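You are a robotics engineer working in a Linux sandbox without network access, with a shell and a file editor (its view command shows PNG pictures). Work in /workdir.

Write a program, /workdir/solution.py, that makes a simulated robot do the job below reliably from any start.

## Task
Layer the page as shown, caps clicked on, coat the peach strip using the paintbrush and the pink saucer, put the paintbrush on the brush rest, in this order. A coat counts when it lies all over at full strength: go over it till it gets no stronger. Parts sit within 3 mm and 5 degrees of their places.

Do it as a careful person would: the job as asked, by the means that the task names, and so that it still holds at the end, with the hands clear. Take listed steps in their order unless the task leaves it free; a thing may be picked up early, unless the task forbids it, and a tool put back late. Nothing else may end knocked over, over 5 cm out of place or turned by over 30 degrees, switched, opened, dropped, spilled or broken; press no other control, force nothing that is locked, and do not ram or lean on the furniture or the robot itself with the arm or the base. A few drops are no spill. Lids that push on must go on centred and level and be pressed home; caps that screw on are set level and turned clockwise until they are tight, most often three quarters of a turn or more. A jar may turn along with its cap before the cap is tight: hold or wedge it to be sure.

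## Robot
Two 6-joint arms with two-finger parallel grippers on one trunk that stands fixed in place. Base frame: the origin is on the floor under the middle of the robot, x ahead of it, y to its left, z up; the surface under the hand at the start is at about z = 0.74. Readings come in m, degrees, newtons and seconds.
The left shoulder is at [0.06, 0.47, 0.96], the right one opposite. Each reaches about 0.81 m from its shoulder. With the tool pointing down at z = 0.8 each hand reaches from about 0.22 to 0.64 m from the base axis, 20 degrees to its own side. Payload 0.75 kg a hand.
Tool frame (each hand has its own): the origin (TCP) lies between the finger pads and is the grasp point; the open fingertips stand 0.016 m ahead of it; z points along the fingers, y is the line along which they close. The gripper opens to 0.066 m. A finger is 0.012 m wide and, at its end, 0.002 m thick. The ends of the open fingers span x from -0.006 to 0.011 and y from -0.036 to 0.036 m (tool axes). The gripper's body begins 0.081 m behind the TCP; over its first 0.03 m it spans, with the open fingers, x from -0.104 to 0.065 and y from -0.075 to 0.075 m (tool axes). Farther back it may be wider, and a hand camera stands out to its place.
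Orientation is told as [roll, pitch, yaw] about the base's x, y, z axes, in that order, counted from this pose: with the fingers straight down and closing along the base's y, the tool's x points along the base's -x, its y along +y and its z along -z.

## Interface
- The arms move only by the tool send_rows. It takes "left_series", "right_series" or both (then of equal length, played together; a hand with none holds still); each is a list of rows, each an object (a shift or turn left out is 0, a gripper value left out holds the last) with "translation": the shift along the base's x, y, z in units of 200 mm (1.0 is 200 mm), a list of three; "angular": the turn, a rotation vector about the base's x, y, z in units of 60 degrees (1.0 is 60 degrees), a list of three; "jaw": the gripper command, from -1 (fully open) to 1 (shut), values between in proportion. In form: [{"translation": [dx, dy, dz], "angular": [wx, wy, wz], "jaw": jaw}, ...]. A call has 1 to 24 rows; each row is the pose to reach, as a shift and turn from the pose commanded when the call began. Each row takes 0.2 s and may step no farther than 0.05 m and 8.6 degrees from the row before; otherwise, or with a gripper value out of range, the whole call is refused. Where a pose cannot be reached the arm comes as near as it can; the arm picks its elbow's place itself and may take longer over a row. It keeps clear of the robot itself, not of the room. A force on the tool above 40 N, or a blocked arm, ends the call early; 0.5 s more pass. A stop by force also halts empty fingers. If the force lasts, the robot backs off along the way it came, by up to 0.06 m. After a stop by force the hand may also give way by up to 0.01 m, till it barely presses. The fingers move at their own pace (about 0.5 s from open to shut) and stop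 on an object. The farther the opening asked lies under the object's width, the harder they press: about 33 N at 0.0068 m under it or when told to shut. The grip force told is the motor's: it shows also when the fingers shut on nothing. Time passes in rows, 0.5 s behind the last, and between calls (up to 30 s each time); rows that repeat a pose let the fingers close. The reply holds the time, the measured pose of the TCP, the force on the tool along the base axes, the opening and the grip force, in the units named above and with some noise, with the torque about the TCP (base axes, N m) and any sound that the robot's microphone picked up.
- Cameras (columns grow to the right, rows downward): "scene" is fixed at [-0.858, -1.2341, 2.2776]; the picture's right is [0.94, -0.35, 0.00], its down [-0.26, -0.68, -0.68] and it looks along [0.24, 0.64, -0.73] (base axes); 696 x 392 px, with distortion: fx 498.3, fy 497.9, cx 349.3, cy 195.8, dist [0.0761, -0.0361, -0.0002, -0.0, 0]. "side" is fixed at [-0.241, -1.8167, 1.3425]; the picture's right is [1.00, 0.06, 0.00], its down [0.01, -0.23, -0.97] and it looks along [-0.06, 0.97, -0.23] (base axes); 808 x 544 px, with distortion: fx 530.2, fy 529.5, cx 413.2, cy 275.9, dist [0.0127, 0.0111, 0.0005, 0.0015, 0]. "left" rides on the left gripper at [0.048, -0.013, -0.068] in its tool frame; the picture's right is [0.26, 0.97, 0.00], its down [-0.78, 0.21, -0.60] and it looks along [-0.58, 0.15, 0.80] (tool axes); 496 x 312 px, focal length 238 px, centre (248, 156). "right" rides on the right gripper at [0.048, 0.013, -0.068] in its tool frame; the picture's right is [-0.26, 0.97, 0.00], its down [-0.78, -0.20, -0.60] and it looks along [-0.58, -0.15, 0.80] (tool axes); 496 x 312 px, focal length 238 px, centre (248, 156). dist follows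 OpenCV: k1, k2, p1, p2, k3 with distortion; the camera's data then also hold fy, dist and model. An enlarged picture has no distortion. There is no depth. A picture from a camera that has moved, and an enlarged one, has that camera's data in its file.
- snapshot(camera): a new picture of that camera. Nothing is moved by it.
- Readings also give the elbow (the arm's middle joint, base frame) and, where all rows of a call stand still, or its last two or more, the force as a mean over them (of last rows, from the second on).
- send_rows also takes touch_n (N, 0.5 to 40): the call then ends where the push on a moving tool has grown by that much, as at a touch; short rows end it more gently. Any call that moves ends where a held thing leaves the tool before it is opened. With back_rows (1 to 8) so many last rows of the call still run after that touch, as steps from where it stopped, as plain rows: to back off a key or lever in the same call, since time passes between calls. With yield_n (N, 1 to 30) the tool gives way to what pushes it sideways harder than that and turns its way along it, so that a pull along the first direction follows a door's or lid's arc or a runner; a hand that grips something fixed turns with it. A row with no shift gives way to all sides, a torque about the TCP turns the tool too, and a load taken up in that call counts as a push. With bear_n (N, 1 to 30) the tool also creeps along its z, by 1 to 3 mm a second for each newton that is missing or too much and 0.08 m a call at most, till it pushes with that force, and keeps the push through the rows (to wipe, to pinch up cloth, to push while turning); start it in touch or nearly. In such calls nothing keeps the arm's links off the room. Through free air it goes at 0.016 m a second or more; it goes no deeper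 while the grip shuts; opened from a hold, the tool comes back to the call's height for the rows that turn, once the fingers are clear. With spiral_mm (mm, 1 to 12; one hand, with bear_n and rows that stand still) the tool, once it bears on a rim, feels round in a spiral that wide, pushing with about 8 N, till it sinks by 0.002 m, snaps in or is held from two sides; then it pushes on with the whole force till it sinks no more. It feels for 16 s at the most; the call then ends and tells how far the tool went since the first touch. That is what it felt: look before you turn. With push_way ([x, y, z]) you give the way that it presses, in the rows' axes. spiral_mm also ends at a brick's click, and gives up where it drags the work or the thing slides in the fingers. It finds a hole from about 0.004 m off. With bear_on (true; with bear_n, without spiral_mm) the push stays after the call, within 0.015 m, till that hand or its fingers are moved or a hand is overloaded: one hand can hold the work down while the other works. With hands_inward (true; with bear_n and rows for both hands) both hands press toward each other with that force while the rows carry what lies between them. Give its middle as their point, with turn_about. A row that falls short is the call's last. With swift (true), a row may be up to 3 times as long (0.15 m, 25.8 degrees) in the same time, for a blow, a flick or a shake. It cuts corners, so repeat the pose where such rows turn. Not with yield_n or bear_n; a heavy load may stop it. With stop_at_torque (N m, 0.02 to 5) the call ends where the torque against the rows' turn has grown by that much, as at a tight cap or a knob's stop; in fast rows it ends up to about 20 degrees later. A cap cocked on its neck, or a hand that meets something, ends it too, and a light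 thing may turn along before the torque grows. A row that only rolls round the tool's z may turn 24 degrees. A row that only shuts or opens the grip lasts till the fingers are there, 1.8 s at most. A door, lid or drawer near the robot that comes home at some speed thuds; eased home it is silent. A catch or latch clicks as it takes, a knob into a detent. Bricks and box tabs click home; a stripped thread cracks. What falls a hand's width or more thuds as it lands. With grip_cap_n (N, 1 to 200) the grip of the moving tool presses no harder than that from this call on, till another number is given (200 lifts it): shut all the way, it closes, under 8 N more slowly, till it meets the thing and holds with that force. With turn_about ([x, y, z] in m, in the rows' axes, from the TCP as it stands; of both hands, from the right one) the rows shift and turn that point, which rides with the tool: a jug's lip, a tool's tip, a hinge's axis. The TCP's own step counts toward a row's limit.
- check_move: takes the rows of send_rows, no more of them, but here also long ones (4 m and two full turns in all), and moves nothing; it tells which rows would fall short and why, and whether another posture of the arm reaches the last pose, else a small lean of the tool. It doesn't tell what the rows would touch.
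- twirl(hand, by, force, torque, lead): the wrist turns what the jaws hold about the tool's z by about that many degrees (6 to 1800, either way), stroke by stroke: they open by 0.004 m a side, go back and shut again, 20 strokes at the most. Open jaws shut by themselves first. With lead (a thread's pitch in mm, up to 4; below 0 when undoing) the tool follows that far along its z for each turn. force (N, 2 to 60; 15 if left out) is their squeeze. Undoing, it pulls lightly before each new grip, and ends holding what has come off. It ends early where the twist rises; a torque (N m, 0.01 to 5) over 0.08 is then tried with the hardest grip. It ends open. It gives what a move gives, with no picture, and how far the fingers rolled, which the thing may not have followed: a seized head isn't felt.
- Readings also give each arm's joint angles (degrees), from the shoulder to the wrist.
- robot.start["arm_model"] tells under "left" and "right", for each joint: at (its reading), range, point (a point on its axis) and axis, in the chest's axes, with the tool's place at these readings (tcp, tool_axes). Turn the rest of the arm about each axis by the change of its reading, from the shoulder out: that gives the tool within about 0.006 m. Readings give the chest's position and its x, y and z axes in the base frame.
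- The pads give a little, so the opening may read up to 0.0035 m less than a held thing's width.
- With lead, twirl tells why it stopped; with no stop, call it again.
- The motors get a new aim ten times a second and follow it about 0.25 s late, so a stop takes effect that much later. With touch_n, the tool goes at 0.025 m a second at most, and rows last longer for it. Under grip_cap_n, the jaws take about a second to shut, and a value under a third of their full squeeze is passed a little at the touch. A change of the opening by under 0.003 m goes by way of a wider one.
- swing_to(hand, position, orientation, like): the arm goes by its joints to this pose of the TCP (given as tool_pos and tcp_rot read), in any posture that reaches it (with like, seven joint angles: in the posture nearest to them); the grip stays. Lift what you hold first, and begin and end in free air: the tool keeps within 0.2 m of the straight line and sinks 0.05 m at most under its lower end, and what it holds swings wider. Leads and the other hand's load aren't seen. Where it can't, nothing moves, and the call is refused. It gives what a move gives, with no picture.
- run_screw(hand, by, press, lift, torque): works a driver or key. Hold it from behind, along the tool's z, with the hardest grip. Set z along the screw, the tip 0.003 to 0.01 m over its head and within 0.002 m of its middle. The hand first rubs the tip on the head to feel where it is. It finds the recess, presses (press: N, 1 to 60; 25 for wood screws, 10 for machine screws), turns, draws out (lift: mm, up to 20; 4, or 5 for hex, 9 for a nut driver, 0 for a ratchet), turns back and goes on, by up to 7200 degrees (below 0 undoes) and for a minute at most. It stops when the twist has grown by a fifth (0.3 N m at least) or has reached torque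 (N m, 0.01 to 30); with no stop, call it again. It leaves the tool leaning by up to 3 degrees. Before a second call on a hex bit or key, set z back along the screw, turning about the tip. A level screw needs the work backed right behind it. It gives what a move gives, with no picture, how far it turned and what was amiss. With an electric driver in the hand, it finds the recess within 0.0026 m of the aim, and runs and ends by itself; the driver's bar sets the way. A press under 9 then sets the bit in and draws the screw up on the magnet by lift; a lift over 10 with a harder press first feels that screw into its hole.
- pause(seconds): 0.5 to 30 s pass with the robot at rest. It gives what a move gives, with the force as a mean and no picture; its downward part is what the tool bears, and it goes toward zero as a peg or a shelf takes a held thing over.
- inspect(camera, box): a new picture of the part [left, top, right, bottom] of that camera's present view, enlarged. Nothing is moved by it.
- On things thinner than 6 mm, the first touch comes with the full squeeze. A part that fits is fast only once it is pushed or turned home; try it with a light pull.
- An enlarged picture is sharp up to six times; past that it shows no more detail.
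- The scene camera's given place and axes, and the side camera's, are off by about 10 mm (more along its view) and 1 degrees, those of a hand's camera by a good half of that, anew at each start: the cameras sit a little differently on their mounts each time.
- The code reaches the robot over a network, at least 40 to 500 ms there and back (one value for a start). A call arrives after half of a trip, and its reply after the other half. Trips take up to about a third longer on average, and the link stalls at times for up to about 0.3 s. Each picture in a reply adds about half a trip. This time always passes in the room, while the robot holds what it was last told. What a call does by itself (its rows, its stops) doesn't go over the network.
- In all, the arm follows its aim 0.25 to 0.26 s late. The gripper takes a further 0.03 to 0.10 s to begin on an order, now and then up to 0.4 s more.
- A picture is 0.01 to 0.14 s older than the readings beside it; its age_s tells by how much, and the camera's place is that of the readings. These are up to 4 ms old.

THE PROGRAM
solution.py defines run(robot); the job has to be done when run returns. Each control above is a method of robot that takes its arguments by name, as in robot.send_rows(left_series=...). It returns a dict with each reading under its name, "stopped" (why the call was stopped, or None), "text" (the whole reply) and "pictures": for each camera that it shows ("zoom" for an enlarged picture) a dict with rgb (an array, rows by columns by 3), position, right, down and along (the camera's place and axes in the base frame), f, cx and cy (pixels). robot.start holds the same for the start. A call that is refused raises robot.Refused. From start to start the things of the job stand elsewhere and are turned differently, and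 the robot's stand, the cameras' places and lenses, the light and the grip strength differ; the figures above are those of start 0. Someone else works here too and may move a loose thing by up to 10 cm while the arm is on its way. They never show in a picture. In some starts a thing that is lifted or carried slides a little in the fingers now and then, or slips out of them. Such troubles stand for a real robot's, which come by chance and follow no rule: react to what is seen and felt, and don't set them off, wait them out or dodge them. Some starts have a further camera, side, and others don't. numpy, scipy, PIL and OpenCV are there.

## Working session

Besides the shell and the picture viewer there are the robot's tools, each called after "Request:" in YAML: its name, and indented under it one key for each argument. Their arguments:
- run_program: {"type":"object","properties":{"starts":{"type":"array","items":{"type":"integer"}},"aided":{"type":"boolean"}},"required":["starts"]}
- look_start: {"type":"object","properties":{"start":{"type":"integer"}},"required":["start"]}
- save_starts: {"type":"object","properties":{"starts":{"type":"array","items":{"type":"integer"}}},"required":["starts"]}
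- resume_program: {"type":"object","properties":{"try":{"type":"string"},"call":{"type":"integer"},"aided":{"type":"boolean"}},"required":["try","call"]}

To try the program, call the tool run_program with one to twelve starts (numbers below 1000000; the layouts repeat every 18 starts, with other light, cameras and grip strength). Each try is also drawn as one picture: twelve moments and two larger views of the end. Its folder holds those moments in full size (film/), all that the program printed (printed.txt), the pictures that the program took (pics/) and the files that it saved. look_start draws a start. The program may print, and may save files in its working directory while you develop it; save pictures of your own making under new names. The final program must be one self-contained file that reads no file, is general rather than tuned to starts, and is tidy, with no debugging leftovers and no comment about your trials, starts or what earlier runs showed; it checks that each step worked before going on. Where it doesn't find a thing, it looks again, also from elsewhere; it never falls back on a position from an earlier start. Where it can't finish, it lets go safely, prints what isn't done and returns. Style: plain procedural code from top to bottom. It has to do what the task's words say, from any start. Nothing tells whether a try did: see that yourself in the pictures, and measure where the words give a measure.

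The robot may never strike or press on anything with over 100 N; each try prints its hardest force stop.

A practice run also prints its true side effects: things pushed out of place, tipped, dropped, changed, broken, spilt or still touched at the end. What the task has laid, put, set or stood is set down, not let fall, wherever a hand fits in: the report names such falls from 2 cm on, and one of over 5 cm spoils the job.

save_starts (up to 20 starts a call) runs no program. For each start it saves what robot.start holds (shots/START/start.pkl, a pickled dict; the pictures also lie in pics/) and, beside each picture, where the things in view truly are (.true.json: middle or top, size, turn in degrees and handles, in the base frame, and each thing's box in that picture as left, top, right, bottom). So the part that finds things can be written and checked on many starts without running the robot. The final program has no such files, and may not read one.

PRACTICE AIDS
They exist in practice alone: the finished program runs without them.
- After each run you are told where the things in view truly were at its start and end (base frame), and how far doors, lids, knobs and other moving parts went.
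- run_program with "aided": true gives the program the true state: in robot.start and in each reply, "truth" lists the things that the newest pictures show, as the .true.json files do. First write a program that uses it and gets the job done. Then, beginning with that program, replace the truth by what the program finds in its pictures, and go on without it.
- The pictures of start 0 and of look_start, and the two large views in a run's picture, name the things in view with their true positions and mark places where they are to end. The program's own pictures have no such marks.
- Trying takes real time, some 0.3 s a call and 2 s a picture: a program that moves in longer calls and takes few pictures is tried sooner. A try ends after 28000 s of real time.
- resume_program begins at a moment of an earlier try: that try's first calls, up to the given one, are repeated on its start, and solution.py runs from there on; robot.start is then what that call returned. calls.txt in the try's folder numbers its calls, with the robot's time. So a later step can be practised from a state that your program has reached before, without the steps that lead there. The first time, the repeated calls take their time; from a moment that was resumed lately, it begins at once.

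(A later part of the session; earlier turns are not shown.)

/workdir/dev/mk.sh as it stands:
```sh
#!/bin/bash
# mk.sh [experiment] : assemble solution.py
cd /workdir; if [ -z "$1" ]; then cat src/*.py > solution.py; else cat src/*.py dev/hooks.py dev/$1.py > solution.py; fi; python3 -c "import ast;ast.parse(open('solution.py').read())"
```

```bash
cd /workdir; cat src/85_brush* src/87_paint* src/90_job*; cat dev/hooks.py
```

```text
# ---------------------------------------------------------------- the brush

BRUSH_OPENING, BRUSH_RELEASE = 0.03, 0.022
SHALLOW, DEEP = (6 * MM, 4.5 * MM), (8.5 * MM, 7.5 * MM)


def brush_pose(place, yaw, slope=0.0):
    return pose(place, rz(yaw) @ ry(slope))


def level_brush(frame):
    return brush_pose(frame[:3, 3], bearing(frame[:, 0]), -np.arcsin(frame[2, 0]))


def rolled(grip, degrees):
    """The grip, rolled about the handle."""
    return pose(rotation=rx(degrees * DEG)) @ grip


def centred(grip, roll):
    """The grip with the handle midway between the pads and along them, rolled by that many degrees."""
    handle = inverse(grip)
    return rolled(inverse(pose(handle[:3, 3] * [1, 0, 1], ry(np.arctan2(-handle[2, 0], handle[0, 0])))), roll)


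def roll_of(grip):
    return np.arctan2(grip[2, 1], abs(grip[1, 1])) * np.sign(grip[1, 1]) / DEG


def pitch_of(grip):
    return np.arcsin(grip[0, 2])


def brush_grips(xs, pitches, depths, ways=(1,)):
    """Poses of the tool in the brush's frame; pitches are counted toward the bristles, from across the handle."""
    return [Record(tool=grasp(np.array([x, 0, 0]), (way < 0) * np.pi, way * pitch * DEG, -below), x=x, pitch=pitch, score=100 * below)
            for x, pitch, below, way in product(xs, pitches, depths, ways)]


def rate_grips(frame, grips, heights):
    """Plans to take a brush that lies at that pose, one for each of these grips that can be had."""
    plans, points = [], hand_points(BRUSH_OPENING)
    for grip in grips:
        tool = level_brush(frame) @ grip.tool
        score = grip.score + ease(world.right, tool, points, heights)
        plans.append(Record(score=score, arm=world.right, thing=world.brush, tool=tool, width=BRUSH_OPENING, grip=grip))
    return sorted((plan for plan in plans if plan.score > -np.inf), key=lambda plan: -plan.score)


def plan_laying(frame, grip, heights):
    """The best pose of the tool to lay the brush there, so nearly flat that it settles flat; None if there is none."""
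    plans, points = [], hand_points(BRUSH_RELEASE)
    for askew, drop in product((0, 0.3, 0.6), (1, 2.5, 4, 7)):
        tool = shifted(frame @ rolled(grip, -askew * roll_of(grip)), drop * MM * UP)
        plans.append(Record(score=ease(world.right, tool, points, heights) - askew - drop / 5, tool=tool))
    return best(plans)


def lay_brush(frame):
    arm = world.right
    plan = plan_laying(frame, arm.grip, relief(world.brush))
    if not plan:
        raise Setback("the paintbrush has shifted in the fingers")
    set_down(arm, plan.tool, BRUSH_RELEASE)
    see_brush()


def see_brush():
    """Find the brush anew from above."""
    brush = world.brush
    view = look_at(world.right, brush.pose[:3, 3], 0.22)
    fit = locate([view], brush, level_brush(brush.pose), np.r_[4 * MM, 3 * MM, MM, 5 * DEG, 2 * DEG, 3 * DEG], 9)
    brush.pose, brush.lost = fit.pose, not fit.seen
    lay_flat(brush)
    seek(brush)


def carrying_grips(heights):
    """Grips with which the brush can be taken from level ground and laid across the empty supports of a strip."""
    grips = brush_grips((0.015, 0, -0.015, -0.076), (15, 30, 45), SHALLOW)
    for grip in grips:
        layings = [plan_laying(ON_SUPPORTS, rolled(grip.tool, roll), heights) for roll in (-30, 30)]
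        grip.score += min(laying.score if laying else -3 for laying in layings) - 12 * abs(grip.x - 0.005)
    return [grip for grip in grips if plan_laying(ON_SUPPORTS, grip.tool, heights)]


def clear_places(heights):
    """Poses in which the brush would lie flat, with a score for how far it is from all else."""
    bare = [cv2.distanceTransform(np.uint8(abs(heights[0] - ground) < MM), cv2.DIST_L2, 3) * CELL for ground in (BOARD_TOP, 0)]
    places = []
    for x, y, yaw in product(np.arange(-0.08, 0.101, 0.02), np.arange(-0.54, -0.19, 0.015), range(-45, 106, 15)):
        for ground, clearances in zip((BOARD_TOP, 0), bare):
            frame = brush_pose([x, y, ground + 6.5 * MM], yaw * DEG)
            ends = carry(frame, np.linspace([-0.096, 0, 0], BRUSH_TIP, 12))
            clearance = height_at(clearances, ends).min()
            if clearance > 0.014 and abs(ends[:, 0]).max() < 0.17 and ends[:, 1].min() > -0.56:
                places.append((min(clearance, 0.04) * 60, frame))
    return sorted(places, key=lambda pair: -pair[0])


def move_brush_aside():
    """Lay the brush flat on a clear spot."""
    brush, arm = world.brush, world.right
    seek(brush)
    grips = brush_grips((0.015, 0, 0.03, -0.02, 0.045, -0.04), (0, 15, -15, 30, -30), (7.5 * MM, *SHALLOW), (1, -1))
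    for grip in grips:
        grip.score -= 15 * abs(grip.x - 0.015) + abs(grip.pitch) / 40 + 0.4 * grip.score
    heights, points, plans = relief(brush), hand_points(BRUSH_OPENING), []
    takes = rate_grips(brush.pose, grips, heights)[:10]
    later_grips = sorted(carrying_grips(relief(brush, *world.strips, *world.caps)), key=lambda grip: -grip.score)[:6]
    for clear, frame in clear_places(heights)[:80]:
        for later, plan in product(rate_grips(frame, later_grips, heights)[:1], takes):
            goal = frame @ plan.grip.tool
            goal = shifted(goal, max(1.5 * MM, frame[2, 3] - 5.5 * MM - carry(goal, FINGER_TIP)[:, 2].min()) * UP)
            plans.append(Record(score=plan.score + clear + later.score + ease(arm, goal, points, heights), take=plan, goal=goal))
    plan = best(plans)
    if not plan:
        raise Trouble("the paintbrush can't be gripped")
    take(plan.take)
    set_down(arm, plan.goal, BRUSH_OPENING)
    see_brush()


# ---------------------------------------------------------------- painting

PAINT_TOP, STROKE_END, STROKE_LANES = PAGE_TOP + 3 * LAYER, 0.061, (-7 * MM, 12 * MM)
PATCHES, FULL_STRENGTH = np.linspace(-0.063, 0.063, 7), 0.75
MOST_ROUNDS, MOST_CREEP = 24, 14 * DEG


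def aim_brush(place, sink, grip, yaws, slopes, heights):
    """The best pose of the brush's tip, that far past the place, with the tool's pose as seen from the tip."""
    aims, hold = [], pose(-BRUSH_TIP) @ grip
    points = np.vstack([hand_points(WIDTH["brush"]), carry(inverse(grip), HANDLE)])
    for yaw, slope in product(yaws, slopes):
        tip = brush_pose(place - sink * np.sin(slope * DEG) * UP, yaw * DEG, slope * DEG)
        score = ease(world.right, tip @ hold, points, heights) - abs(yaw - yaws[0]) / 150 - abs(slope - slopes[0]) / 25
        aims.append(Record(score=score, tip=tip, hold=hold))
    return best(aims)


def stroke_ends(grip, heights):
    """The aims of the brush at the far and the near end of a stroke; None for one that is out of reach."""
    return [aim_brush([x, 0, PAINT_TOP], 0.011, grip, yaws, (35, 30, 25, 21), heights)
            for x, yaws in ((STROKE_END, (50, 40, 60, 30, 70)), (-STROKE_END, (70, 80, 60, 90, 50)))]


def painting_grips(heights):
    """Deep grips with which the strip is in reach and the brush can be laid on its rest, however the handle gives way.

    The middle of the handle is the firmer hold; its end serves where the strip is too far for that.
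    """
    grips = brush_grips((-0.017, -0.076), (50, 45, 38, 30), DEEP)
    for grip, roll in product(grips, (-30, 0, 30)):
        tool = rolled(grip.tool @ pose(rotation=ry(4 * DEG)), roll)
        needs = [stroke_ends(tool, heights)[0], plan_laying(ON_REST, tool, heights)]
        grip.score += sum(need.score if need else -7 for need in needs) / 3 + 30 * grip.x
    return [grip for grip in grips if grip.score > max(grip.score for grip in grips) - 0.8]


def take_for_painting():
    """Take the brush deep between the fingers. For that it has to lie high: on its rest, or else on the supports."""
    brush = world.brush
    for _ in range(6):
        seek(brush)
        heights, flat = relief(brush), abs(brush.pose[2, 2]) > np.cos(15 * DEG)
        plan = flat and best(rate_grips(brush.pose, painting_grips(heights), heights))
        if plan:
            return take(plan)
        plan = flat and best(rate_grips(brush.pose, carrying_grips(heights), heights))
        if plan:
            take(plan)
            show_brush()
            lay_brush(ON_SUPPORTS)
        else:
            move_brush_aside()
    raise Trouble("the paintbrush can't be gripped for painting")


def watch_page():
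    """Bring the left hand to where its camera sees the whole page and what is held beside it."""
    arm = world.left
    post = within_reach(arm, hand_pose([0, 0.24, 0.22], -90 * DEG, 8 * DEG))
    if norm(where(arm)[:3, 3] - post[:3, 3]) > 0.02:
        arm.jaw = WIDEST
        travel(arm, post)


def rough_grip(view, grip):
    """The grip, slid along the handle and turned between the pads till bristles and handle match the view best."""
    tool, axis = where(world.right), np.outer([40, 50, 70, 80, 90, 98, 102, 106, 110, 125], [MM, 0, 0])

    def match(tried):
        pixels = project(view, carry(tool @ inverse(tried), axis))
        bristles = sample(cue(view, "bristles"), pixels).clip(max=np.median(cue(view, "bristles")[::8, ::8]) + 40)
        return bristles[5:9].mean() - bristles[[4, 9]].mean() + 0.1 * sample(cue(view, "handle"), pixels[:4]).mean()

    return max((shifted(grip, [x * MM, 0, 0]) @ pose(rotation=ry(by * DEG))
                for x, by in product(range(-20, 21, 2), np.arange(-15, 15.1, 0.5))), key=match)


def show_brush():
    """Let the left camera find how the brush sits in the fingers. Returns whether there is paint on the bristles.

    The handle has six sides, and under load it rolls till two of them lie against the pads.
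    """
    arm = world.right
    unrolled = centred(arm.grip, 0)
    travel(arm, within_reach(arm, brush_pose([0.03, -0.11, 0.06], 20 * DEG, 25 * DEG) @ pose(-BRUSH_TIP) @ unrolled))
    watch_page()
    sight(look(world.left))
    view = look(world.left, carry(where(arm) @ inverse(arm.grip), [0.1, 0, 0]), 0.2)
    unrolled = rough_grip(view, unrolled)
    fit_grip(arm, view, [rolled(unrolled, roll) for roll in (0, -30, 30)], inverse(unrolled) @ pose([unrolled[0, 3], 0, 0]),
             np.array([2 * MM, 1.2 * MM, 1.5 * MM, 3 * DEG, 2 * DEG, 0.7 * DEG]))
    inside = fill(np.zeros(view.fingers.shape, np.uint8), view, carry(world.brush.pose, BRISTLES)) > 0
    arm.grip = centred(arm.grip, 30 * np.clip(round(roll_of(arm.grip) / 30), -1, 1))
    return np.sum(cue(view, "paint")[inside] > 30) > 0.25 * inside.sum()


def shades():
    """How light the coat is against the bare ends of the strip, in patches along either edge."""
    view = look(world.left, [0, 0, PAINT_TOP], 0.26)
    coated, bare = (from_above(view, xs, np.r_[-23:-13, 14:24] * MM, PAINT_TOP)[0][..., 1:].sum(-1)
                    for xs in (np.add.outer(PATCHES, np.arange(-7, 8) * MM).ravel(), np.r_[-97:-78, 79:98] * MM))
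    return cv2.resize(coated, (2, len(PATCHES)), interpolation=cv2.INTER_AREA) / np.percentile(bare, 65)


def dip(deeper):
    """Stand the bristles in the paint, and let them soak."""
    arm, saucer = world.right, world.saucer
    seek(saucer)
    doubt = np.r_[4 * MM, 4 * MM, 0.1 * MM, 0.3 * DEG, 0.3 * DEG, 0.1 * DEG]
    fit = locate([look_at(arm, saucer.pose[:3, 3], 0.21)], saucer, saucer.pose, doubt, 13)
    saucer.pose, saucer.lost = fit.pose, not fit.seen
    seek(saucer)
    pool = carry(saucer.pose, POOL).mean(0)
    yaws = bearing(pool - arm.shoulder) / DEG + np.r_[0:181:20, -20:-180:-20]
    aim = aim_brush(pool, deeper, arm.grip, yaws, (78, 74, 70), relief(world.brush, saucer))
    if not aim:
        raise Setback("the saucer is out of the brush's reach")
    travel(arm, shifted(aim.tip @ aim.hold, 0.02 * UP))
    move(arm, aim.tip @ aim.hold, step=0.006)
    note(world.robot.pause(seconds=3))
    move(arm, shifted(where(arm), HOVER * UP), step=0.012)


def stroke(patches, deeper):
    """Brush up one side of the strip and down the other, over these patches, several times."""
    arm = world.right
    far, near = stroke_ends(arm.grip, relief(world.brush))
    if not (far and near):
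        raise Setback("the paintbrush has shifted in the fingers")
    middle = [tip for tip in [near.tip] + between(near.tip, far.tip, 0.012, 5 * DEG)
              if patches[0] - 0.018 < tip[0, 3] < patches[-1] + 0.018]
    tips = [shifted(tip, [0, lane, -deeper]) for lane, way in zip(STROKE_LANES, (-1, 1)) for tip in middle[::way]]
    tips = tips * max(3, 48 // len(tips)) + tips[:1]
    travel(arm, shifted(tips[0] @ far.hold, 0.02 * UP))
    move(arm, tips[0] @ far.hold, step=0.005)
    move(arm, *[within_reach(arm, tip @ far.hold) for tip in tips], step=0.016)
    move(arm, shifted(where(arm), HOVER * UP), step=0.012)


def coat_strip():
    """Dip and brush till the coat is dark all along the strip and one more round over all of it leaves it no stronger."""
    arm, idle = world.right, 0
    take_for_painting()
    show_brush()
    before = shades()
    world.bare = before if world.bare is None else world.bare
    while world.rounds < MOST_ROUNDS:
        world.rounds += 1
        if pitch_of(arm.grip) < pitch_of(inverse(arm.source.pose) @ arm.source.tool) - MOST_CREEP:
            lay_brush(ON_REST)
            take_for_painting()
            show_brush()
        dip(min(idle, 3) * 2 * MM)
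        pale, wet = (before / world.bare).max(1) > FULL_STRENGTH, show_brush()
        if wet:
            stroke(PATCHES[pale] if pale.any() else PATCHES, min(idle, 4) * MM)
            show_brush()
        now = shades()
        before, idle = now, idle + 1 if (before - now).max() < 0.04 else 0
        if wet and idle and not pale.any():
            return
    print("The coat may not be at full strength everywhere.")


def rest_brush():
    """Lay the brush on its rest, and see that it lies there."""
    if not world.right.held:
        seek(world.brush)
        if lies_on(world.brush, ON_REST):
            return
        take_for_painting()
        show_brush()
    lay_brush(ON_REST)
    if not lies_on(world.brush, ON_REST):
        raise Setback("the paintbrush doesn't lie on its rest")


# ---------------------------------------------------------------- the job

def set_up(robot):
    world.robot, world.reply, world.sounds, world.failures = robot, robot.start, [], []
    world.bare, world.rounds = None, 0
    world.left, world.right = make_arm("left", -1), make_arm("right", 1)
    lay_out_board()
    for arm in (world.left, world.right):
        swing(arm, told_joints(arm))


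def survey():
    views = calibrate_arm(world.right)
    find(world.brush, views)
    find(world.saucer, views)
    note_caps(views + calibrate_arm(world.left))


def clear_brush():
    seek(world.brush)
    if not lies_on(world.brush, ON_REST):
        move_brush_aside()


def check_page():
    """See that every post has its cap, and cap it anew if not."""
    park(world.right)
    watch_page()
    sight(look(world.left))
    views = {side: look(world.left, [side * POST_X, 0, 0.04], 0.15) for side in (1, -1)}
    for post in filter(lambda post: post.cap, world.posts):
        if not bears_cap(views[np.sign(post.pose[0, 3])], post):
            post.cap.lost, post.cap = True, None
    for post in filter(lambda post: not post.cap, world.posts):
        cap_post(post)


def withdraw():
    for arm in (world.right, world.left):
        put_back(arm)
        park(arm)


def run(robot):
    set_up(robot)
    steps = [("finding the things", survey), ("getting the paintbrush out of the way", clear_brush)]
    steps += [("laying the %s layer" % kind, lay_layer, level) for level, (kind, _) in enumerate(LAYERS)]
    steps += [("capping post %d" % number, cap_post, post) for number, post in enumerate(world.posts, 1)]
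    steps += [("checking the page", check_page), ("coating the peach strip", coat_strip), ("laying the paintbrush on its rest", rest_brush)]
    try:
        while steps:
            keep_trying(*steps[0][1:])
            steps.pop(0)
    except (Trouble, robot.Refused) as trouble:
        print("Stopped: %s. Not done: %s." % (trouble, "; ".join(step[0] for step in steps)))
    try:
        keep_trying(withdraw)
    except (Trouble, robot.Refused) as trouble:
        print("The arms are not drawn back: %s." % trouble)

# ================= debug hooks
import pickle, copy, time, os
import sys,types
_m=types.ModuleType('rec'); _m.Record=Record; Record.__module__='rec'; sys.modules['rec']=_m
np.set_printoptions(precision=4,suppress=True,linewidth=200)
DBG=Record(n=0,calls=0,views=[],truth=None)
class Spy:
    def __init__(s,r): s.r=r; s.start=r.start; s.Refused=r.Refused
    def __getattr__(s,k):
        f=getattr(s.r,k)
        def g(**a):
            r=f(**a); DBG.calls+=1
            if 'truth' in r: DBG.truth=r['truth']
            if r.get('stopped'): print('  [%d] STOPPED'%DBG.calls,r['stopped'])
            for l in r.get('text','').split('\n'):
                if any(w in l.lower() for w in('sound','heard','click','thud','out of reach')): print('  [%d]'%DBG.calls,l[:200])
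            return r
        return g
_view_of=view_of
def view_of(arm,picture):
    v=_view_of(arm,picture); v.n=DBG.calls
    w=copy.deepcopy({k:x for k,x in vars(world).items() if k not in('robot','reply','views')}) if getattr(DBG,'deep',0) else None
    pickle.dump(dict(picture=picture,arm=arm,width=v.width,world=w,truth=DBG.truth),open('v%04d.pkl'%DBG.calls,'wb'))
    return v
_sight=sight
def sight(view,*a,**k):
    e=view.eye.copy(); ok=_sight(view,*a,**k); arm=view.arm
    d=difference(e,arm.sightings[-1][1]) if ok else np.zeros(6); d2=difference(view.eye,arm.sightings[-1][1]) if ok else d
    if getattr(DBG,'loud',0) or (ok and len(arm.sightings)>9 and norm(d[:3])>.0015) or not ok: print('  [%d] sight'%view.n,arm.name,ok,six(d),'left',six(d2))
    return ok
def showcal(arm): print(arm.name,'off',(arm.offsets/DEG).round(2),'sh',arm.shoulder.round(4),'mount',((arm.mount-arm.told_mount)[:3,3]*1e3).round(1),(turn_vector(arm.mount[:3,:3]@arm.told_mount[:3,:3].T)/DEG).round(2))
def ckpt(name=''):
    print('CKPT',name,DBG.calls); pickle.dump({k:x for k,x in vars(world).items() if k!='robot'},open('ckpt%d.pkl'%DBG.calls,'wb'))
def restore(robot,run,n):
    import glob
    world.sounds=[]; world.failures=[]; vars(world).update(pickle.load(open((glob.glob('/workdir/runs/%s/ckpt%d.pkl'%(run,n)) or glob.glob('/workdir/runs/%s*/ckpt%d.pkl'%(run,n)))[0],'rb'))); world.robot=Spy(robot); DBG.calls=n
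def truth(name,cam='scene'):
    r=world.robot.snapshot(camera=cam)
    for t in r.get('truth',[]):
        if name in t['name']: print('   T',t['name'],t.get('centre'),t.get('yaw'),t.get('tilt'),t.get('foot_top_z'),t.get('now',''))
def state(arm,tag=''):
    r=world.reply; T=where(arm); print('  [%d]'%DBG.calls,tag,(T[:3,3]*1e3).round(1),'F',r[arm.name+'_ft_force'],r.get(arm.name+'_mean force'),'w',opening(arm),r[arm.name+'_finger_force'])
def six(d): return np.r_[d[:3]*1e3,d[3:]/DEG].round(1)
def P(T): return (T[:3,3]*1e3).round().astype(int)
def say(*a): print('[%d]'%DBG.calls,*a)
_locate=locate
def locate(views,thing,frame,*a,**k):
    f=_locate(views,thing,frame,*a,**k); who=sys._getframe(1).f_code.co_name
    if who not in('fit_cap',) and not(who=='fit_grip' and (not f.seen or thing.kind!='brush' and a[1]!=20)) and sys._getframe(2).f_code.co_name!='find' or 0: say('  loc',who[:12],thing.kind,six(difference(frame,f.pose)),f.count,'%.2f'%f.share,f.seen)
    return f
_settle=settle
def settle(arm,*a,**k):
    n=DBG.calls; r=_settle(arm,*a,**k); say('  settle %.1f mm'%(r*1e3),DBG.calls-n); return r
_take=take
def take(plan):
    T=plan.tool; z=T[:3,2]; yaw=bearing(T[:,1])-np.pi/2
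    say('TAKE',plan.arm.name,plan.thing.kind,P(plan.thing.pose),'tilt %d'%(tilt(plan.thing.pose)/DEG),'yaw %d pitch %d'%(wrap(yaw)/DEG,np.arcsin(z@rz(yaw)[:,0])/DEG),'w',plan.width,'score %.2f'%plan.score)
    _take(plan); say('  held',opening(plan.arm),six(difference(inverse(plan.thing.pose)@plan.tool,plan.arm.grip)))
_press=press
def press(arm,goal,force):
    z=where(arm)[2,3]-goal[2,3]; _press(arm,goal,force); say('  press',force,'from %.1f'%(z*1e3),'to',((where(arm)-goal)[:3,3]*1e3).round(1),world.reply.get(arm.name+'_mean force'),world.sounds)
_let_go=let_go
def let_go(arm,w): state(arm,'let go'); _let_go(arm,w)
_check_cap=check_cap
def check_cap(cap):
    old=list(world.caps); _check_cap(cap); new=[c for c in world.caps if c not in old]
    say('check',P(cap.pose),'->',[(P(c.pose),round(tilt(c.pose)/DEG),round(bearing(c.pose[:,2])/DEG)) for c in new])
_find=find
def find(thing,views):
    r=_find(thing,views); say('FIND',thing.kind,r,P(thing.pose),round(bearing(thing.pose[:,0])/DEG),round(tilt(thing.pose)/DEG)); return r
def _si(s,m): Exception.__init__(s,m); say('SETBACK' if isinstance(s,Setback) else 'TROUBLE',m)
Setback.__init__=_si; Trouble.__init__=_si
_keep=keep_trying
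def keep_trying(step,*a):
    say('STEP',step.__name__,[x if isinstance(x,int) else P(x.pose) for x in a],'t=%d'%world.reply['clock']); r=_keep(step,*a); world.done=getattr(world,'done',0)+1; ckpt(); return r
DBG.deep=1
_shades=shades
def shades():
    s=_shades(); say('  shades',' '.join('%d/%d'%tuple(r*100) for r in s)); return s
_stroke=stroke
def stroke(patches,deeper):
    say('STROKE',patches[[0,-1]],deeper,[(e and (round(bearing(e.tip[:,0])/DEG),round(tilt(e.tip)/DEG),round(float(e.score),1))) for e in stroke_ends(world.right.grip,relief(world.brush))]); _stroke(patches,deeper)
_show_brush=show_brush
def show_brush():
    r=_show_brush(); g=world.right.grip; say('SHOWN loaded',r,'grip',P(g),'pitch %.1f'%(np.arcsin(g[0,2])/DEG),'roll %.0f'%roll_of(g),'w',opening(world.right))
    if getattr(DBG,'tr',0): DBG.tr('shown')
    return r
_run=run
def run(robot): _run(Spy(robot))
DBG.setbacks=0; DBG.most=99
def _si(s,m):
    Exception.__init__(s,m); say('SETBACK' if isinstance(s,Setback) else 'TROUBLE',m); DBG.setbacks+=1
    if DBG.setbacks>DBG.most: raise SystemExit
Setback.__init__=_si; Trouble.__init__=_si
def restore_view(robot,run,n):
    import glob
    vars(world).update(pickle.load(open((glob.glob('/workdir/runs/%s/v%04d.pkl'%(run,n)) or glob.glob('/workdir/runs/%s*/v%04d.pkl'%(run,n)))[0],'rb'))['world']); world.robot=Spy(robot); world.reply=robot.start; DBG.calls=n
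```

```bash
cd /workdir; dev/mk.sh xf; cp -r src dev/src_v8; cat dev/lg.sh
```

```text
#!/bin/bash
# short log of the newest (or named) run
d=$(ls -d /workdir/runs/${1:-0}* | tail -1); grep -v "sight\|settle\|let go\|CKPT\| T shown\|heard" $d/log.txt | cut -c1-${2:-120}
```

Request:
run_program:
  starts: [58,61,67]
  aided: true

```text
start 58: the program ran to its end; ended at 1055 s after 564 calls; force stops 0; side effects: none; picture: runs/072_start58/film.png
truly, at the start (base frame, m): blue strip middle [0.54, 0.175, 0.763], turned -90.0 degrees; blue strip middle [0.54, -0.2, 0.763], turned -90.0 degrees; black strip middle [0.54, 0.255, 0.763], turned -90.0 degrees; black strip middle [0.54, 0.325, 0.763], turned -90.0 degrees; peach strip middle [0.54, 0.088, 0.763], turned -90.0 degrees; post cap middle [0.402, -0.341, 0.755], turned 114.0 degrees; post cap middle [0.608, -0.264, 0.755], turned -167.0 degrees; post cap middle [0.354, -0.07, 0.746], turned -26.0 degrees; post cap middle [0.571, -0.253, 0.755], turned 94.0 degrees; post cap middle [0.443, -0.146, 0.755], turned -25.0 degrees; post cap middle [0.407, -0.379, 0.755], turned -78.0 degrees; paintbrush middle [0.517, -0.285, 0.77], turned 0.0 degrees; pink saucer middle [0.682, -0.378, 0.755], turned -63.0 degrees; brush rest top [0.515, -0.285, 0.765], turned 90.0 degrees; journal with brass posts middle [0.54, -0.05, 0.765], turned -90.0 degrees; brown work board middle [0.54, -0.05, 0.755], turned -90.0 degrees
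truly, at the end (base frame, m): blue strip middle [0.54, -0.01, 0.763], turned -90.0 degrees; blue strip middle [0.54, -0.09, 0.763], turned -90.0 degrees; black strip middle [0.539, -0.09, 0.767], turned -90.0 degrees; black strip middle [0.539, -0.011, 0.767], turned -90.0 degrees; peach strip middle [0.539, -0.051, 0.771], turned -90.0 degrees; post cap middle [0.453, -0.011, 0.776], turned -172.0 degrees; post cap middle [0.453, -0.051, 0.78], turned 145.0 degrees; post cap middle [0.625, -0.011, 0.776], turned -101.0 degrees; post cap middle [0.625, -0.051, 0.78], turned -162.0 degrees; post cap middle [0.625, -0.091, 0.776], turned -77.0 degrees; post cap middle [0.453, -0.091, 0.776], turned -53.0 degrees; paintbrush middle [0.517, -0.286, 0.77], turned -1.0 degrees; pink saucer middle [0.682, -0.378, 0.755], turned -63.0 degrees; brush rest top [0.515, -0.285, 0.765], turned 90.0 degrees
truly, parts that move: paintbrush bristles turns from -45 (shut) to 45 (open) degrees: 0.1 at the start, -23.7 to 0.1 on the way, 0.1 at the end
[82] SETBACK something has slipped from the fingers
[163] SETBACK the black strip doesn't go over its posts
[299] SETBACK a cap doesn't click on its post

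start 61: the program ran to its end; ended at 1154 s after 570 calls; force stops 0; side effects: none; picture: runs/072_start61/film.png
truly, at the start (base frame, m): blue strip middle [0.44, 0.225, 0.763], turned -90.0 degrees; blue strip middle [0.44, -0.15, 0.763], turned -90.0 degrees; black strip middle [0.44, 0.305, 0.763], turned -90.0 degrees; black strip middle [0.44, 0.375, 0.763], turned -90.0 degrees; peach strip middle [0.44, 0.138, 0.763], turned -90.0 degrees; post cap middle [0.598, -0.164, 0.747], turned -90.0 degrees; post cap middle [0.282, -0.367, 0.746], turned -81.0 degrees; post cap middle [0.27, -0.086, 0.746], turned 153.0 degrees; post cap middle [0.435, -0.28, 0.755], turned 103.0 degrees; post cap middle [0.501, -0.371, 0.755], turned -179.0 degrees; post cap middle [0.258, -0.231, 0.746], turned 174.0 degrees; paintbrush middle [0.507, -0.238, 0.768], turned -178.0 degrees; pink saucer middle [0.536, -0.257, 0.755], turned -26.0 degrees; brush rest top [0.415, -0.235, 0.765], turned 90.0 degrees; paintbrush bristles middle [0.403, -0.242, 0.774], turned to 0.1 degrees (shut -45.0, open 45.0); journal with brass posts middle [0.44, 0.0, 0.765], turned -90.0 degrees
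truly, at the end (base frame, m): blue strip middle [0.439, 0.039, 0.763], turned -90.0 degrees; blue strip middle [0.439, -0.04, 0.763], turned -90.0 degrees; black strip middle [0.439, 0.039, 0.767], turned -90.0 degrees; black strip middle [0.44, -0.04, 0.767], turned -90.0 degrees; peach strip middle [0.439, 0.0, 0.771], turned -90.0 degrees; post cap middle [0.354, 0.0, 0.78], turned 5.0 degrees; post cap middle [0.526, -0.001, 0.78], turned 156.0 degrees; post cap middle [0.526, 0.039, 0.776], turned -121.0 degrees; post cap middle [0.526, -0.041, 0.776], turned 176.0 degrees; post cap middle [0.354, 0.04, 0.776], turned -104.0 degrees; post cap middle [0.354, -0.04, 0.776], turned 85.0 degrees; paintbrush middle [0.416, -0.235, 0.77], turned 1.0 degrees; pink saucer middle [0.536, -0.257, 0.755], turned -26.0 degrees; brush rest top [0.415, -0.235, 0.765], turned 90.0 degrees; paintbrush bristles middle [0.52, -0.234, 0.771], turned to 0.1 degrees (shut -45.0, open 45.0)
truly, parts that move: paintbrush bristles turns from -45 (shut) to 45 (open) degrees: 0.1 at the start, -18.6 to 0.1 on the way, 0.1 at the end
[371] SETBACK the paintbrush has moved

start 67: the program ran to its end; ended at 1413 s after 751 calls; force stops 0; side effects: none; picture: runs/072_start67/film.png
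truly, at the start (base frame, m): blue strip middle [0.54, 0.375, 0.763], turned -90.0 degrees; blue strip middle [0.54, 0.0, 0.763], turned -90.0 degrees; black strip middle [0.54, 0.455, 0.763], turned -90.0 degrees; black strip middle [0.54, 0.525, 0.763], turned -90.0 degrees; peach strip middle [0.54, 0.288, 0.763], turned -90.0 degrees; post cap middle [0.364, 0.009, 0.746], turned 94.0 degrees; post cap middle [0.425, -0.262, 0.755], turned 142.0 degrees; post cap middle [0.362, 0.115, 0.746], turned -33.0 degrees; post cap middle [0.431, -0.106, 0.755], turned 98.0 degrees; paintbrush middle [0.482, -0.06, 0.768], turned -38.0 degrees; pink saucer middle [0.573, -0.202, 0.755], turned -112.0 degrees; brush rest top [0.515, -0.085, 0.765], turned 90.0 degrees; journal with brass posts middle [0.54, 0.15, 0.765], turned -90.0 degrees; brown work board middle [0.54, 0.15, 0.755], turned -90.0 degrees; paintbrush bristles middle [0.564, -0.124, 0.764], turned to -0.3 degrees (shut -45.0, open 45.0)
truly, at the end (base frame, m): blue strip middle [0.539, 0.191, 0.763], turned -90.0 degrees; blue strip middle [0.539, 0.109, 0.763], turned -90.0 degrees; black strip middle [0.539, 0.19, 0.767], turned -90.0 degrees; black strip middle [0.539, 0.109, 0.767], turned -90.0 degrees; peach strip middle [0.539, 0.15, 0.771], turned -90.0 degrees; post cap middle [0.453, 0.11, 0.776], turned -106.0 degrees; post cap middle [0.625, 0.19, 0.776], turned 96.0 degrees; post cap middle [0.625, 0.15, 0.78], turned -130.0 degrees; post cap middle [0.625, 0.11, 0.776], turned 20.0 degrees; post cap middle [0.453, 0.19, 0.776], turned 75.0 degrees; post cap middle [0.453, 0.15, 0.78], turned -160.0 degrees; paintbrush middle [0.53, 0.021, 0.755], turned 0.0 degrees; pink saucer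 middle [0.607, -0.162, 0.755], turned -108.0 degrees; brush rest top [0.515, -0.086, 0.765], turned 90.0 degrees; journal with brass posts middle [0.539, 0.15, 0.765], turned -90.0 degrees
truly, parts that move: paintbrush bristles turns from -45 (shut) to 45 (open) degrees: -0.3 at the start, -13 to 0.1 on the way, -0 at the end
[218] SETBACK a cap doesn't click on its post
[441] SETBACK the saucer is out of the brush's reach
[471] SETBACK the saucer is out of the brush's reach
[501] SETBACK the saucer is out of the brush's reach
[531] SETBACK the saucer is out of the brush's reach
[581] SETBACK the saucer is out of the brush's reach
[648] SETBACK the paintbrush has shifted in the fingers
[678] SETBACK the saucer is out of the brush's reach
[743] SETBACK the paintbrush has shifted in the fingers
[743] TROUBLE the paintbrush has shifted in the fingers
Stopped: the paintbrush has shifted in the fingers. Not done: coating the peach strip; laying the paintbrush o
```

```bash
cd /workdir; dev/lg.sh 072_start67 150 | sed -n '/coat_strip/,$p' | head -120
```

```text
[419] STEP coat_strip [] t=707
[419] TAKE right brush [  -1 -495    7] tilt 1 yaw -15 pitch 48 w 0.03 score -1.13
[422]   loc see_before_g brush [ 1.2 -1.2  0.3  0.  -0.3 -0.2] 64 0.74 True
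[427]   held 0.0071 [-0.6 -0.9 -0.2  0.1 -0.3  0.2]
[431] SHOWN loaded False grip [-82   0   9] pitch 49.0 roll 0 w 0.0071
[433]   shades 106/104 107/105 108/105 108/107 104/106 106/103 104/102
[435]   loc dip saucer [-4.5 -5.7 -0.  -0.   0.   0. ] 6 0.08 False
[441] FIND saucer True [  66 -312   16] 0 0
[441] SETBACK the saucer is out of the brush's reach
[455] FIND brush True [   0 -495    7] -16 1
[455] TAKE right brush [   0 -495    7] tilt 1 yaw -16 pitch 48 w 0.03 score -1.10
[458]   loc see_before_g brush [ 0.2 -2.6  0.4 -0.  -0.3 -0.3] 64 0.74 True
[463]   held 0.0069 [ 1.1 -2.1 -1.9  0.3 -0.3  0.2]
[467] SHOWN loaded False grip [-84   0   9] pitch 48.7 roll 0 w 0.0069
[469]   shades 107/105 108/106 109/106 110/109 106/107 107/105 105/103
[471]   loc dip saucer [-0.3 -0.7  0.   0.1 -0.3 -0. ] 69 1.00 True
[471] SETBACK the saucer is out of the brush's reach
[485] FIND brush True [  -1 -497    7] -17 1
[485] TAKE right brush [  -1 -497    7] tilt 1 yaw -16 pitch 48 w 0.03 score -1.09
[488]   loc see_before_g brush [-0.3 -2.2  0.4  0.  -0.2 -0.2] 62 0.72 True
[493]   held 0.0069 [ 2.  -1.9 -3.   0.2 -0.2  0.2]
[497] SHOWN loaded False grip [-84   0   9] pitch 49.1 roll 0 w 0.0069
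[499]   shades 105/103 106/104 107/104 107/106 103/105 105/103 103/101
[501]   loc dip saucer [ 0.2  0.3  0.   0.1 -0.2  0. ] 69 1.00 True
[501] SETBACK the saucer is out of the brush's reach
[515] FIND brush True [  -2 -499    7] -18 1
[515] TAKE right brush [  -2 -499    7] tilt 1 yaw -17 pitch 48 w 0.03 score -1.08
[518]   loc see_before_g brush [-0.2 -2.5  0.4 -0.  -0.3 -0.2] 65 0.75 True
[523]   held 0.0069 [ 1.4 -2.2 -2.1  0.2 -0.3  0.1]
[527] SHOWN loaded False grip [-84   0   9] pitch 48.9 roll 0 w 0.0069
[529]   shades 109/104 109/107 112/106 112/110 105/107 108/104 105/102
[531]   loc dip saucer [-0.2  0.2 -0.   0.  -0.1 -0. ] 69 1.00 True
[531] SETBACK the saucer is out of the brush's reach
[545] FIND brush True [  -3 -501    7] -19 1
[545] TAKE right brush [  -3 -501    7] tilt 1 yaw -18 pitch 43 w 0.03 score 2.57
[547]   loc see_before_g brush [-0.8 -2.1  0.3 -0.1 -0.3 -0.2] 66 0.71 True
[553]   held 0.0065 [-0.3 -1.7 -0.4  0.2 -0.3  0.1]
[557] SHOWN loaded False grip [-82   4   7] pitch 45.5 roll -30 w 0.0063
[565]   loc see_brush brush [-0.2 -0.4 -0.2 -0.7 -1.4 -0.4] 111 0.87 True
[565] TAKE right brush [  -9 -147   26] tilt 0 yaw 0 pitch 50 w 0.03 score -1.00
[567]   loc see_before_g brush [-0.8 -0.2  0.1 -0.  -0.2  0.2] 71 0.81 True
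[573]   held 0.0071 [ 0.8 -0.5 -0.7 -0.1 -0.2 -0.1]
[577] SHOWN loaded False grip [-82   0   7] pitch 49.5 roll 0 w 0.0071
[579]   shades 109/105 110/108 112/107 113/111 107/108 109/105 106/103
[581]   loc dip saucer [ 0.1  0.1 -0.  -0.  -0.1  0. ] 69 1.00 True
[581] SETBACK the saucer is out of the brush's reach
[596] FIND brush True [  -9 -147   26] 0 0
[596] TAKE right brush [  -9 -147   26] tilt 0 yaw 0 pitch 50 w 0.03 score 0.20
[600]   loc see_before_g brush [ 0.   0.6 -0.  -0.   0.  -0.2] 65 0.73 True
[606]   held 0.0084 [1.2 0.7 1.1 0.2 0.  0.1]
[610] SHOWN loaded False grip [-21   2   4] pitch 50.0 roll -30 w 0.0084
[612]   shades 109/105 110/107 112/107 113/111 106/108 109/104 106/102
[614]   loc dip saucer [ 0.5  0.8 -0.  -0.1  0.1  0. ] 75 1.00 True
[623] SHOWN loaded True grip [-20   2   4] pitch 49.9 roll -30 w 0.0084
[624] STROKE [-0.063  0.063] 0.0 [(60, 21, 1.0), (70, 35, 1.9)]
[634] SHOWN loaded True grip [-19   3   5] pitch 42.5 roll -30 w 0.0084
[636]   shades 106/102 101/105 101/105 102/107 96/105 100/103 97/100
[638]   loc dip saucer [-0.3 -0.5 -0.  -0.   0.1  0. ] 68 1.00 True
[647] SHOWN loaded True grip [-20   3   5] pitch 42.5 roll -30 w 0.0084
[648] STROKE [-0.063  0.063] 0.0 [None, (70, 30, 1.7)]
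[648] SETBACK the paintbrush has shifted in the fingers
[663] FIND brush True [ -11 -143   26] 0 0
[663] TAKE right brush [ -11 -143   26] tilt 0 yaw 0 pitch 50 w 0.03 score -1.00
[667]   loc see_before_g brush [-0.8  0.5  0.2  0.  -0.4 -0.3] 77 0.84 True
[670]   held 0.0071 [ 0.5  1.  -0.4  0.2 -0.4  0.3]
[674] SHOWN loaded True grip [-80   0   7] pitch 48.7 roll 0 w 0.0071
[676]   shades 106/102 101/105 101/105 103/109 95/107 99/103 96/100
[678]   loc dip saucer [-0.3 -0.1 -0.   0.  -0.1  0. ] 70 1.00 True
[678] SETBACK the saucer is out of the brush's reach
[693] FIND brush True [ -10 -141   27] 0 6
[693] TAKE right brush [ -10 -141   27] tilt 6 yaw 0 pitch 50 w 0.03 score 0.14
[697]   loc see_before_g brush [-1.8  0.5 -0.4  0.2  0.1 -0.1] 71 0.78 True
[701]   held 0.0084 [ 1.9  0.5 -1.2 -0.1  0.1  0.2]
[705] SHOWN loaded True grip [-24   3   6] pitch 49.1 roll -30 w 0.0084
[707]   shades 106/103 103/105 102/105 103/107 97/105 101/103 99/101
[709]   loc dip saucer [ 0.7  0.1 -0.  -0.1  0.1  0. ] 76 1.00 True
[718] SHOWN loaded True grip [-24   3   5] pitch 49.5 roll -30 w 0.0084
[719] STROKE [-0.063  0.063] 0.0 [(60, 21, 1.1), (70, 35, 1.9)]
[729] SHOWN loaded True grip [-23   3   6] pitch 43.5 roll -30 w 0.0084
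[731]   shades 70/102 68/68 66/69 65/102 59/99 69/97 65/96
[733]   loc dip saucer [-0.5  0.3 -0.  -0.1  0.2 -0. ] 68 1.00 True
[742] SHOWN loaded True grip [-23   3   6] pitch 43.7 roll -30 w 0.0084
[743] STROKE [-0.063  0.063] 0.0 [None, (70, 30, 1.8)]
[743] SETBACK the paintbrush has shifted in the fingers
[743] TROUBLE the paintbrush has shifted in the fingers
Stopped: the paintbrush has shifted in the fingers. Not done: coating the peach strip; laying the paintbrush on its rest.
[743] STEP withdraw [] t=1391
```

View /workdir/runs/072_start67/film.png

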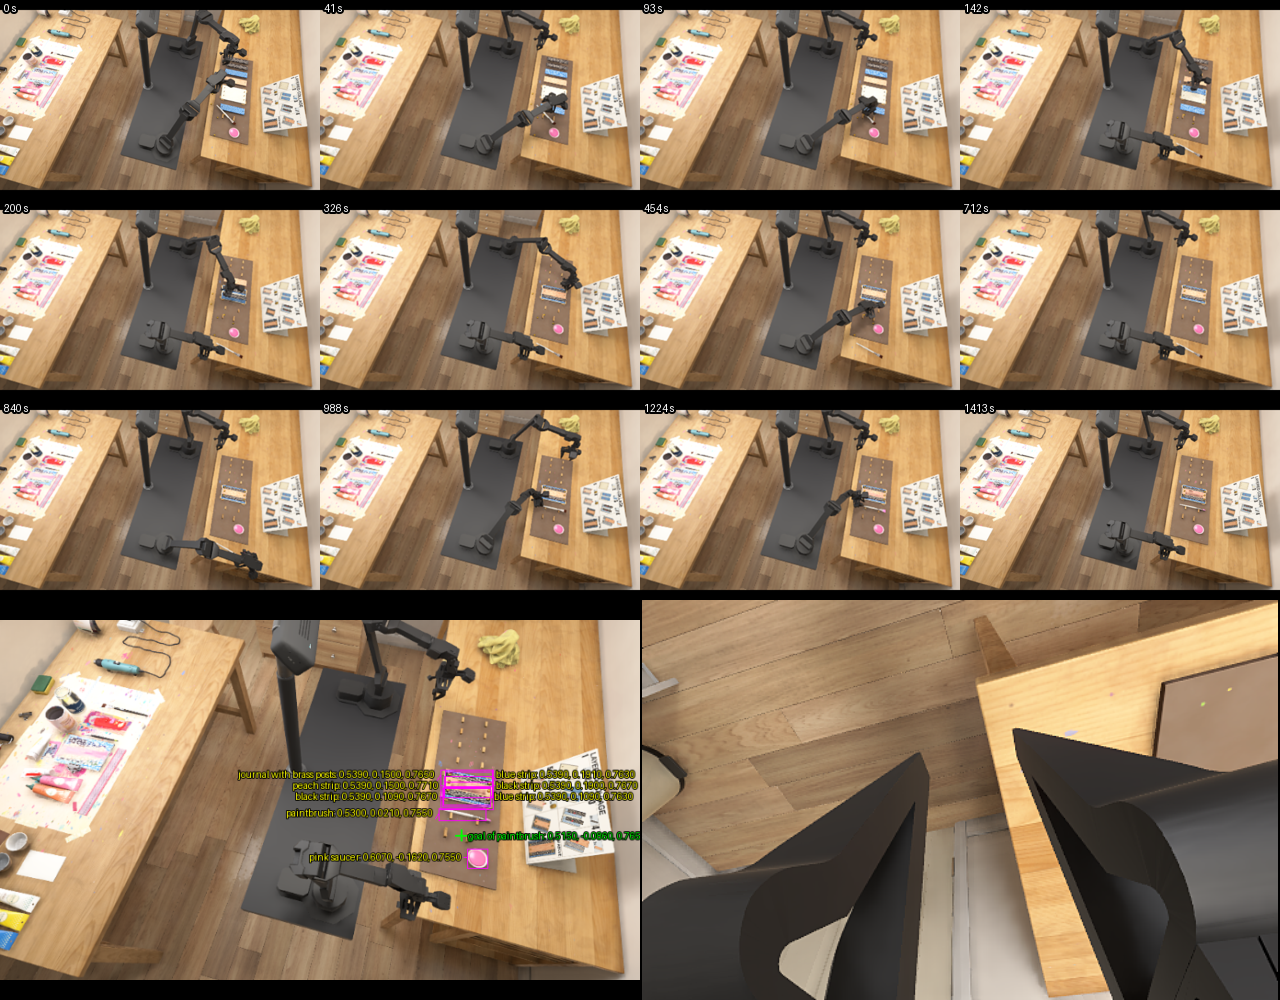

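```bash
cd /workdir; for s in 58 61; do dev/lg.sh 072_start$s 150 | sed -n '/coat_strip/,$p' | grep -v "loc dip" | head -60; echo; done
```

```text
[426] STEP coat_strip [] t=709
[426] TAKE right brush [ -22 -235   30] tilt 0 yaw 0 pitch 29 w 0.03 score 4.13
[429]   loc see_before_g brush [ 2.2 -0.1  0.1  0.   0.  -0.1] 95 0.82 True
[436]   held 0.0085 [-0.7 -0.1  1.3  0.   0.   0.1]
[440] SHOWN loaded False grip [-15   3   5] pitch 30.0 roll -30 w 0.0085
[442]   shades 106/101 109/104 113/104 114/110 104/107 106/101 103/100
[452] SHOWN loaded True grip [-17   3   5] pitch 32.7 roll -30 w 0.0085
[453] STROKE [-0.063  0.063] 0.0 [(50, 35, 2.0), (70, 35, 2.0)]
[463] SHOWN loaded True grip [-16   3   5] pitch 30.0 roll -30 w 0.0085
[465]   shades 106/100 107/100 111/100 112/109 102/106 103/100 99/97
[475] SHOWN loaded True grip [-19   3   5] pitch 33.2 roll -30 w 0.0084
[476] STROKE [-0.063  0.063] 0.001 [(50, 35, 2.0), (70, 35, 2.0)]
[486] SHOWN loaded True grip [-18   3   6] pitch 29.3 roll -30 w 0.0084
[488]   shades 104/96 107/99 110/100 112/109 100/103 99/89 90/63
[498] SHOWN loaded True grip [-19   3   6] pitch 29.5 roll -30 w 0.0083
[499] STROKE [-0.063  0.063] 0.0 [(60, 35, 1.9), (70, 35, 2.0)]
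[509] SHOWN loaded True grip [-20   4   7] pitch 26.6 roll -30 w 0.0083
[511]   shades 100/61 104/59 104/58 100/62 60/60 66/64 62/62
[521] SHOWN loaded True grip [-20   4   7] pitch 27.3 roll -30 w 0.0083
[522] STROKE [-0.063  0.   ] 0.0 [(60, 35, 1.9), (70, 35, 2.0)]
[531] SHOWN loaded True grip [-23   4   7] pitch 26.1 roll -30 w 0.0083
[533]   shades 66/61 65/59 63/58 62/62 56/60 66/64 62/62
[543] SHOWN loaded True grip [-20   4   7] pitch 26.8 roll -30 w 0.0083
[544] STROKE [-0.063  0.063] 0.0 [(60, 35, 1.9), (70, 35, 2.0)]
[554] SHOWN loaded True grip [-19   4   7] pitch 25.4 roll -30 w 0.0083
[556]   shades 66/61 65/59 63/57 62/62 56/59 66/63 62/62
[556] STEP rest_brush [] t=1031
[563]   loc see_brush brush [ 1.7 -1.3 -0.3  1.3 -1.1 -0.4] 114 0.86 True
[563] STEP withdraw [] t=1050

[368] STEP coat_strip [] t=649
[368] TAKE right brush [  43 -525    7] tilt 1 yaw 14 pitch 13 w 0.03 score 3.97
[371]   loc see_before_g brush [ 3.5 -2.7  0.   0.2 -0.  -1.6] 43 0.34 False
[371] SETBACK the paintbrush has moved
[378] FIND brush True [ 111 -510    7] 15 1
[378] TAKE right brush [ 111 -510    7] tilt 1 yaw 15 pitch 13 w 0.03 score 3.96
[380]   loc see_before_g brush [-0.5 -0.   0.1 -0.2  0.1 -0.1] 96 0.77 True
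[383]   held 0.0115 [ 1.  -0.   0.6  0.2  0.1  0. ]
[387] SHOWN loaded False grip [15  0 11] pitch 14.3 roll 0 w 0.0115
[395]   loc see_brush brush [ 0.  -0.4 -0.5  4.5 -1.1  0.4] 118 0.89 True
[395] TAKE right brush [  -8 -150   26] tilt 0 yaw 0 pitch 29 w 0.03 score 4.77
[397]   loc see_before_g brush [ 1.5 -0.   0.1  0.   0.1 -0.2] 99 0.84 True
[401]   held 0.0085 [-1.7  0.   0.6  0.1  0.1  0.2]
[405] SHOWN loaded False grip [-17   3   6] pitch 31.1 roll -30 w 0.0085
[407]   shades 103/101 103/102 104/102 104/103 102/102 103/100 101/99
[417] SHOWN loaded True grip [-17   2   4] pitch 30.9 roll -30 w 0.0085
[418] STROKE [-0.063  0.063] 0.0 [(50, 35, 2.0), (70, 35, 2.0)]
[428] SHOWN loaded True grip [-17   3   5] pitch 26.7 roll -30 w 0.0085
[430]   shades 100/97 101/97 102/97 103/103 97/102 101/101 100/99
[440] SHOWN loaded True grip [-17   3   5] pitch 26.7 roll -30 w 0.0085
[441] STROKE [-0.063  0.063] 0.0 [(50, 35, 2.0), (70, 35, 2.0)]
[451] SHOWN loaded True grip [-19   3   5] pitch 22.5 roll -30 w 0.0085
[453]   shades 100/96 101/96 102/96 103/103 96/102 91/100 64/97
[463] SHOWN loaded True grip [-17   3   5] pitch 23.4 roll -30 w 0.0085
[464] STROKE [-0.063  0.063] 0.0 [(60, 35, 1.9), (70, 35, 2.0)]
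[474] SHOWN loaded True grip [-17   3   5] pitch 19.7 roll -30 w 0.0085
[476]   shades 100/95 100/96 102/96 103/103 96/102 91/99 64/93
[486] SHOWN loaded True grip [-16   3   5] pitch 19.8 roll -30 w 0.0085
[487] STROKE [-0.063  0.063] 0.001 [(60, 35, 1.9), (70, 35, 2.0)]
[497] SHOWN loaded True grip [-16   3   5] pitch 15.4 roll -30 w 0.0085
[499]   shades 67/62 65/60 62/57 61/60 57/90 68/87 64/59
[506]   loc see_brush brush [ 0.3 -0.8  0.2  2.4 -1.8  0.3] 113 0.85 True
[506] TAKE right brush [ -24 -235   30] tilt 0 yaw 0 pitch 29 w 0.03 score 4.61
[508]   loc see_before_g brush [ 3.1 -0.4  0.5  0.  -0.1 -0.4] 91 0.78 True
[512]   held 0.0085 [-1.9 -0.3  1.7  0.2 -0.1  0.4]
[516] SHOWN loaded True grip [-16   4   6] pitch 29.3 roll -30 w 0.0085
[527] SHOWN loaded True grip [-16   4   6] pitch 29.0 roll -30 w 0.0085
[528] STROKE [0.021 0.042] 0.0 [(50, 35, 2.0), (70, 35, 2.0)]
[537] SHOWN loaded True grip [-16   4   7] pitch 26.7 roll -30 w 0.0085
[539]   shades 69/63 66/61 64/58 63/61 58/58 69/63 64/60
[549] SHOWN loaded True grip [-16   4   7] pitch 25.8 roll -30 w 0.0085
[550] STROKE [-0.063  0.063] 0.0 [(50, 35, 2.0), (70, 35, 2.0)]
[560] SHOWN loaded True grip [-15   4   7] pitch 24.0 roll -30 w 0.0085
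[562]   shades 66/60 63/58 61/55 60/59 55/56 66/60 62/58
[562] STEP rest_brush [] t=1130
[569]   loc see_brush brush [ 0.9 -0.6  0.2  2.  -2.1  0.6] 117 0.87 True
[569] STEP withdraw [] t=1149
```

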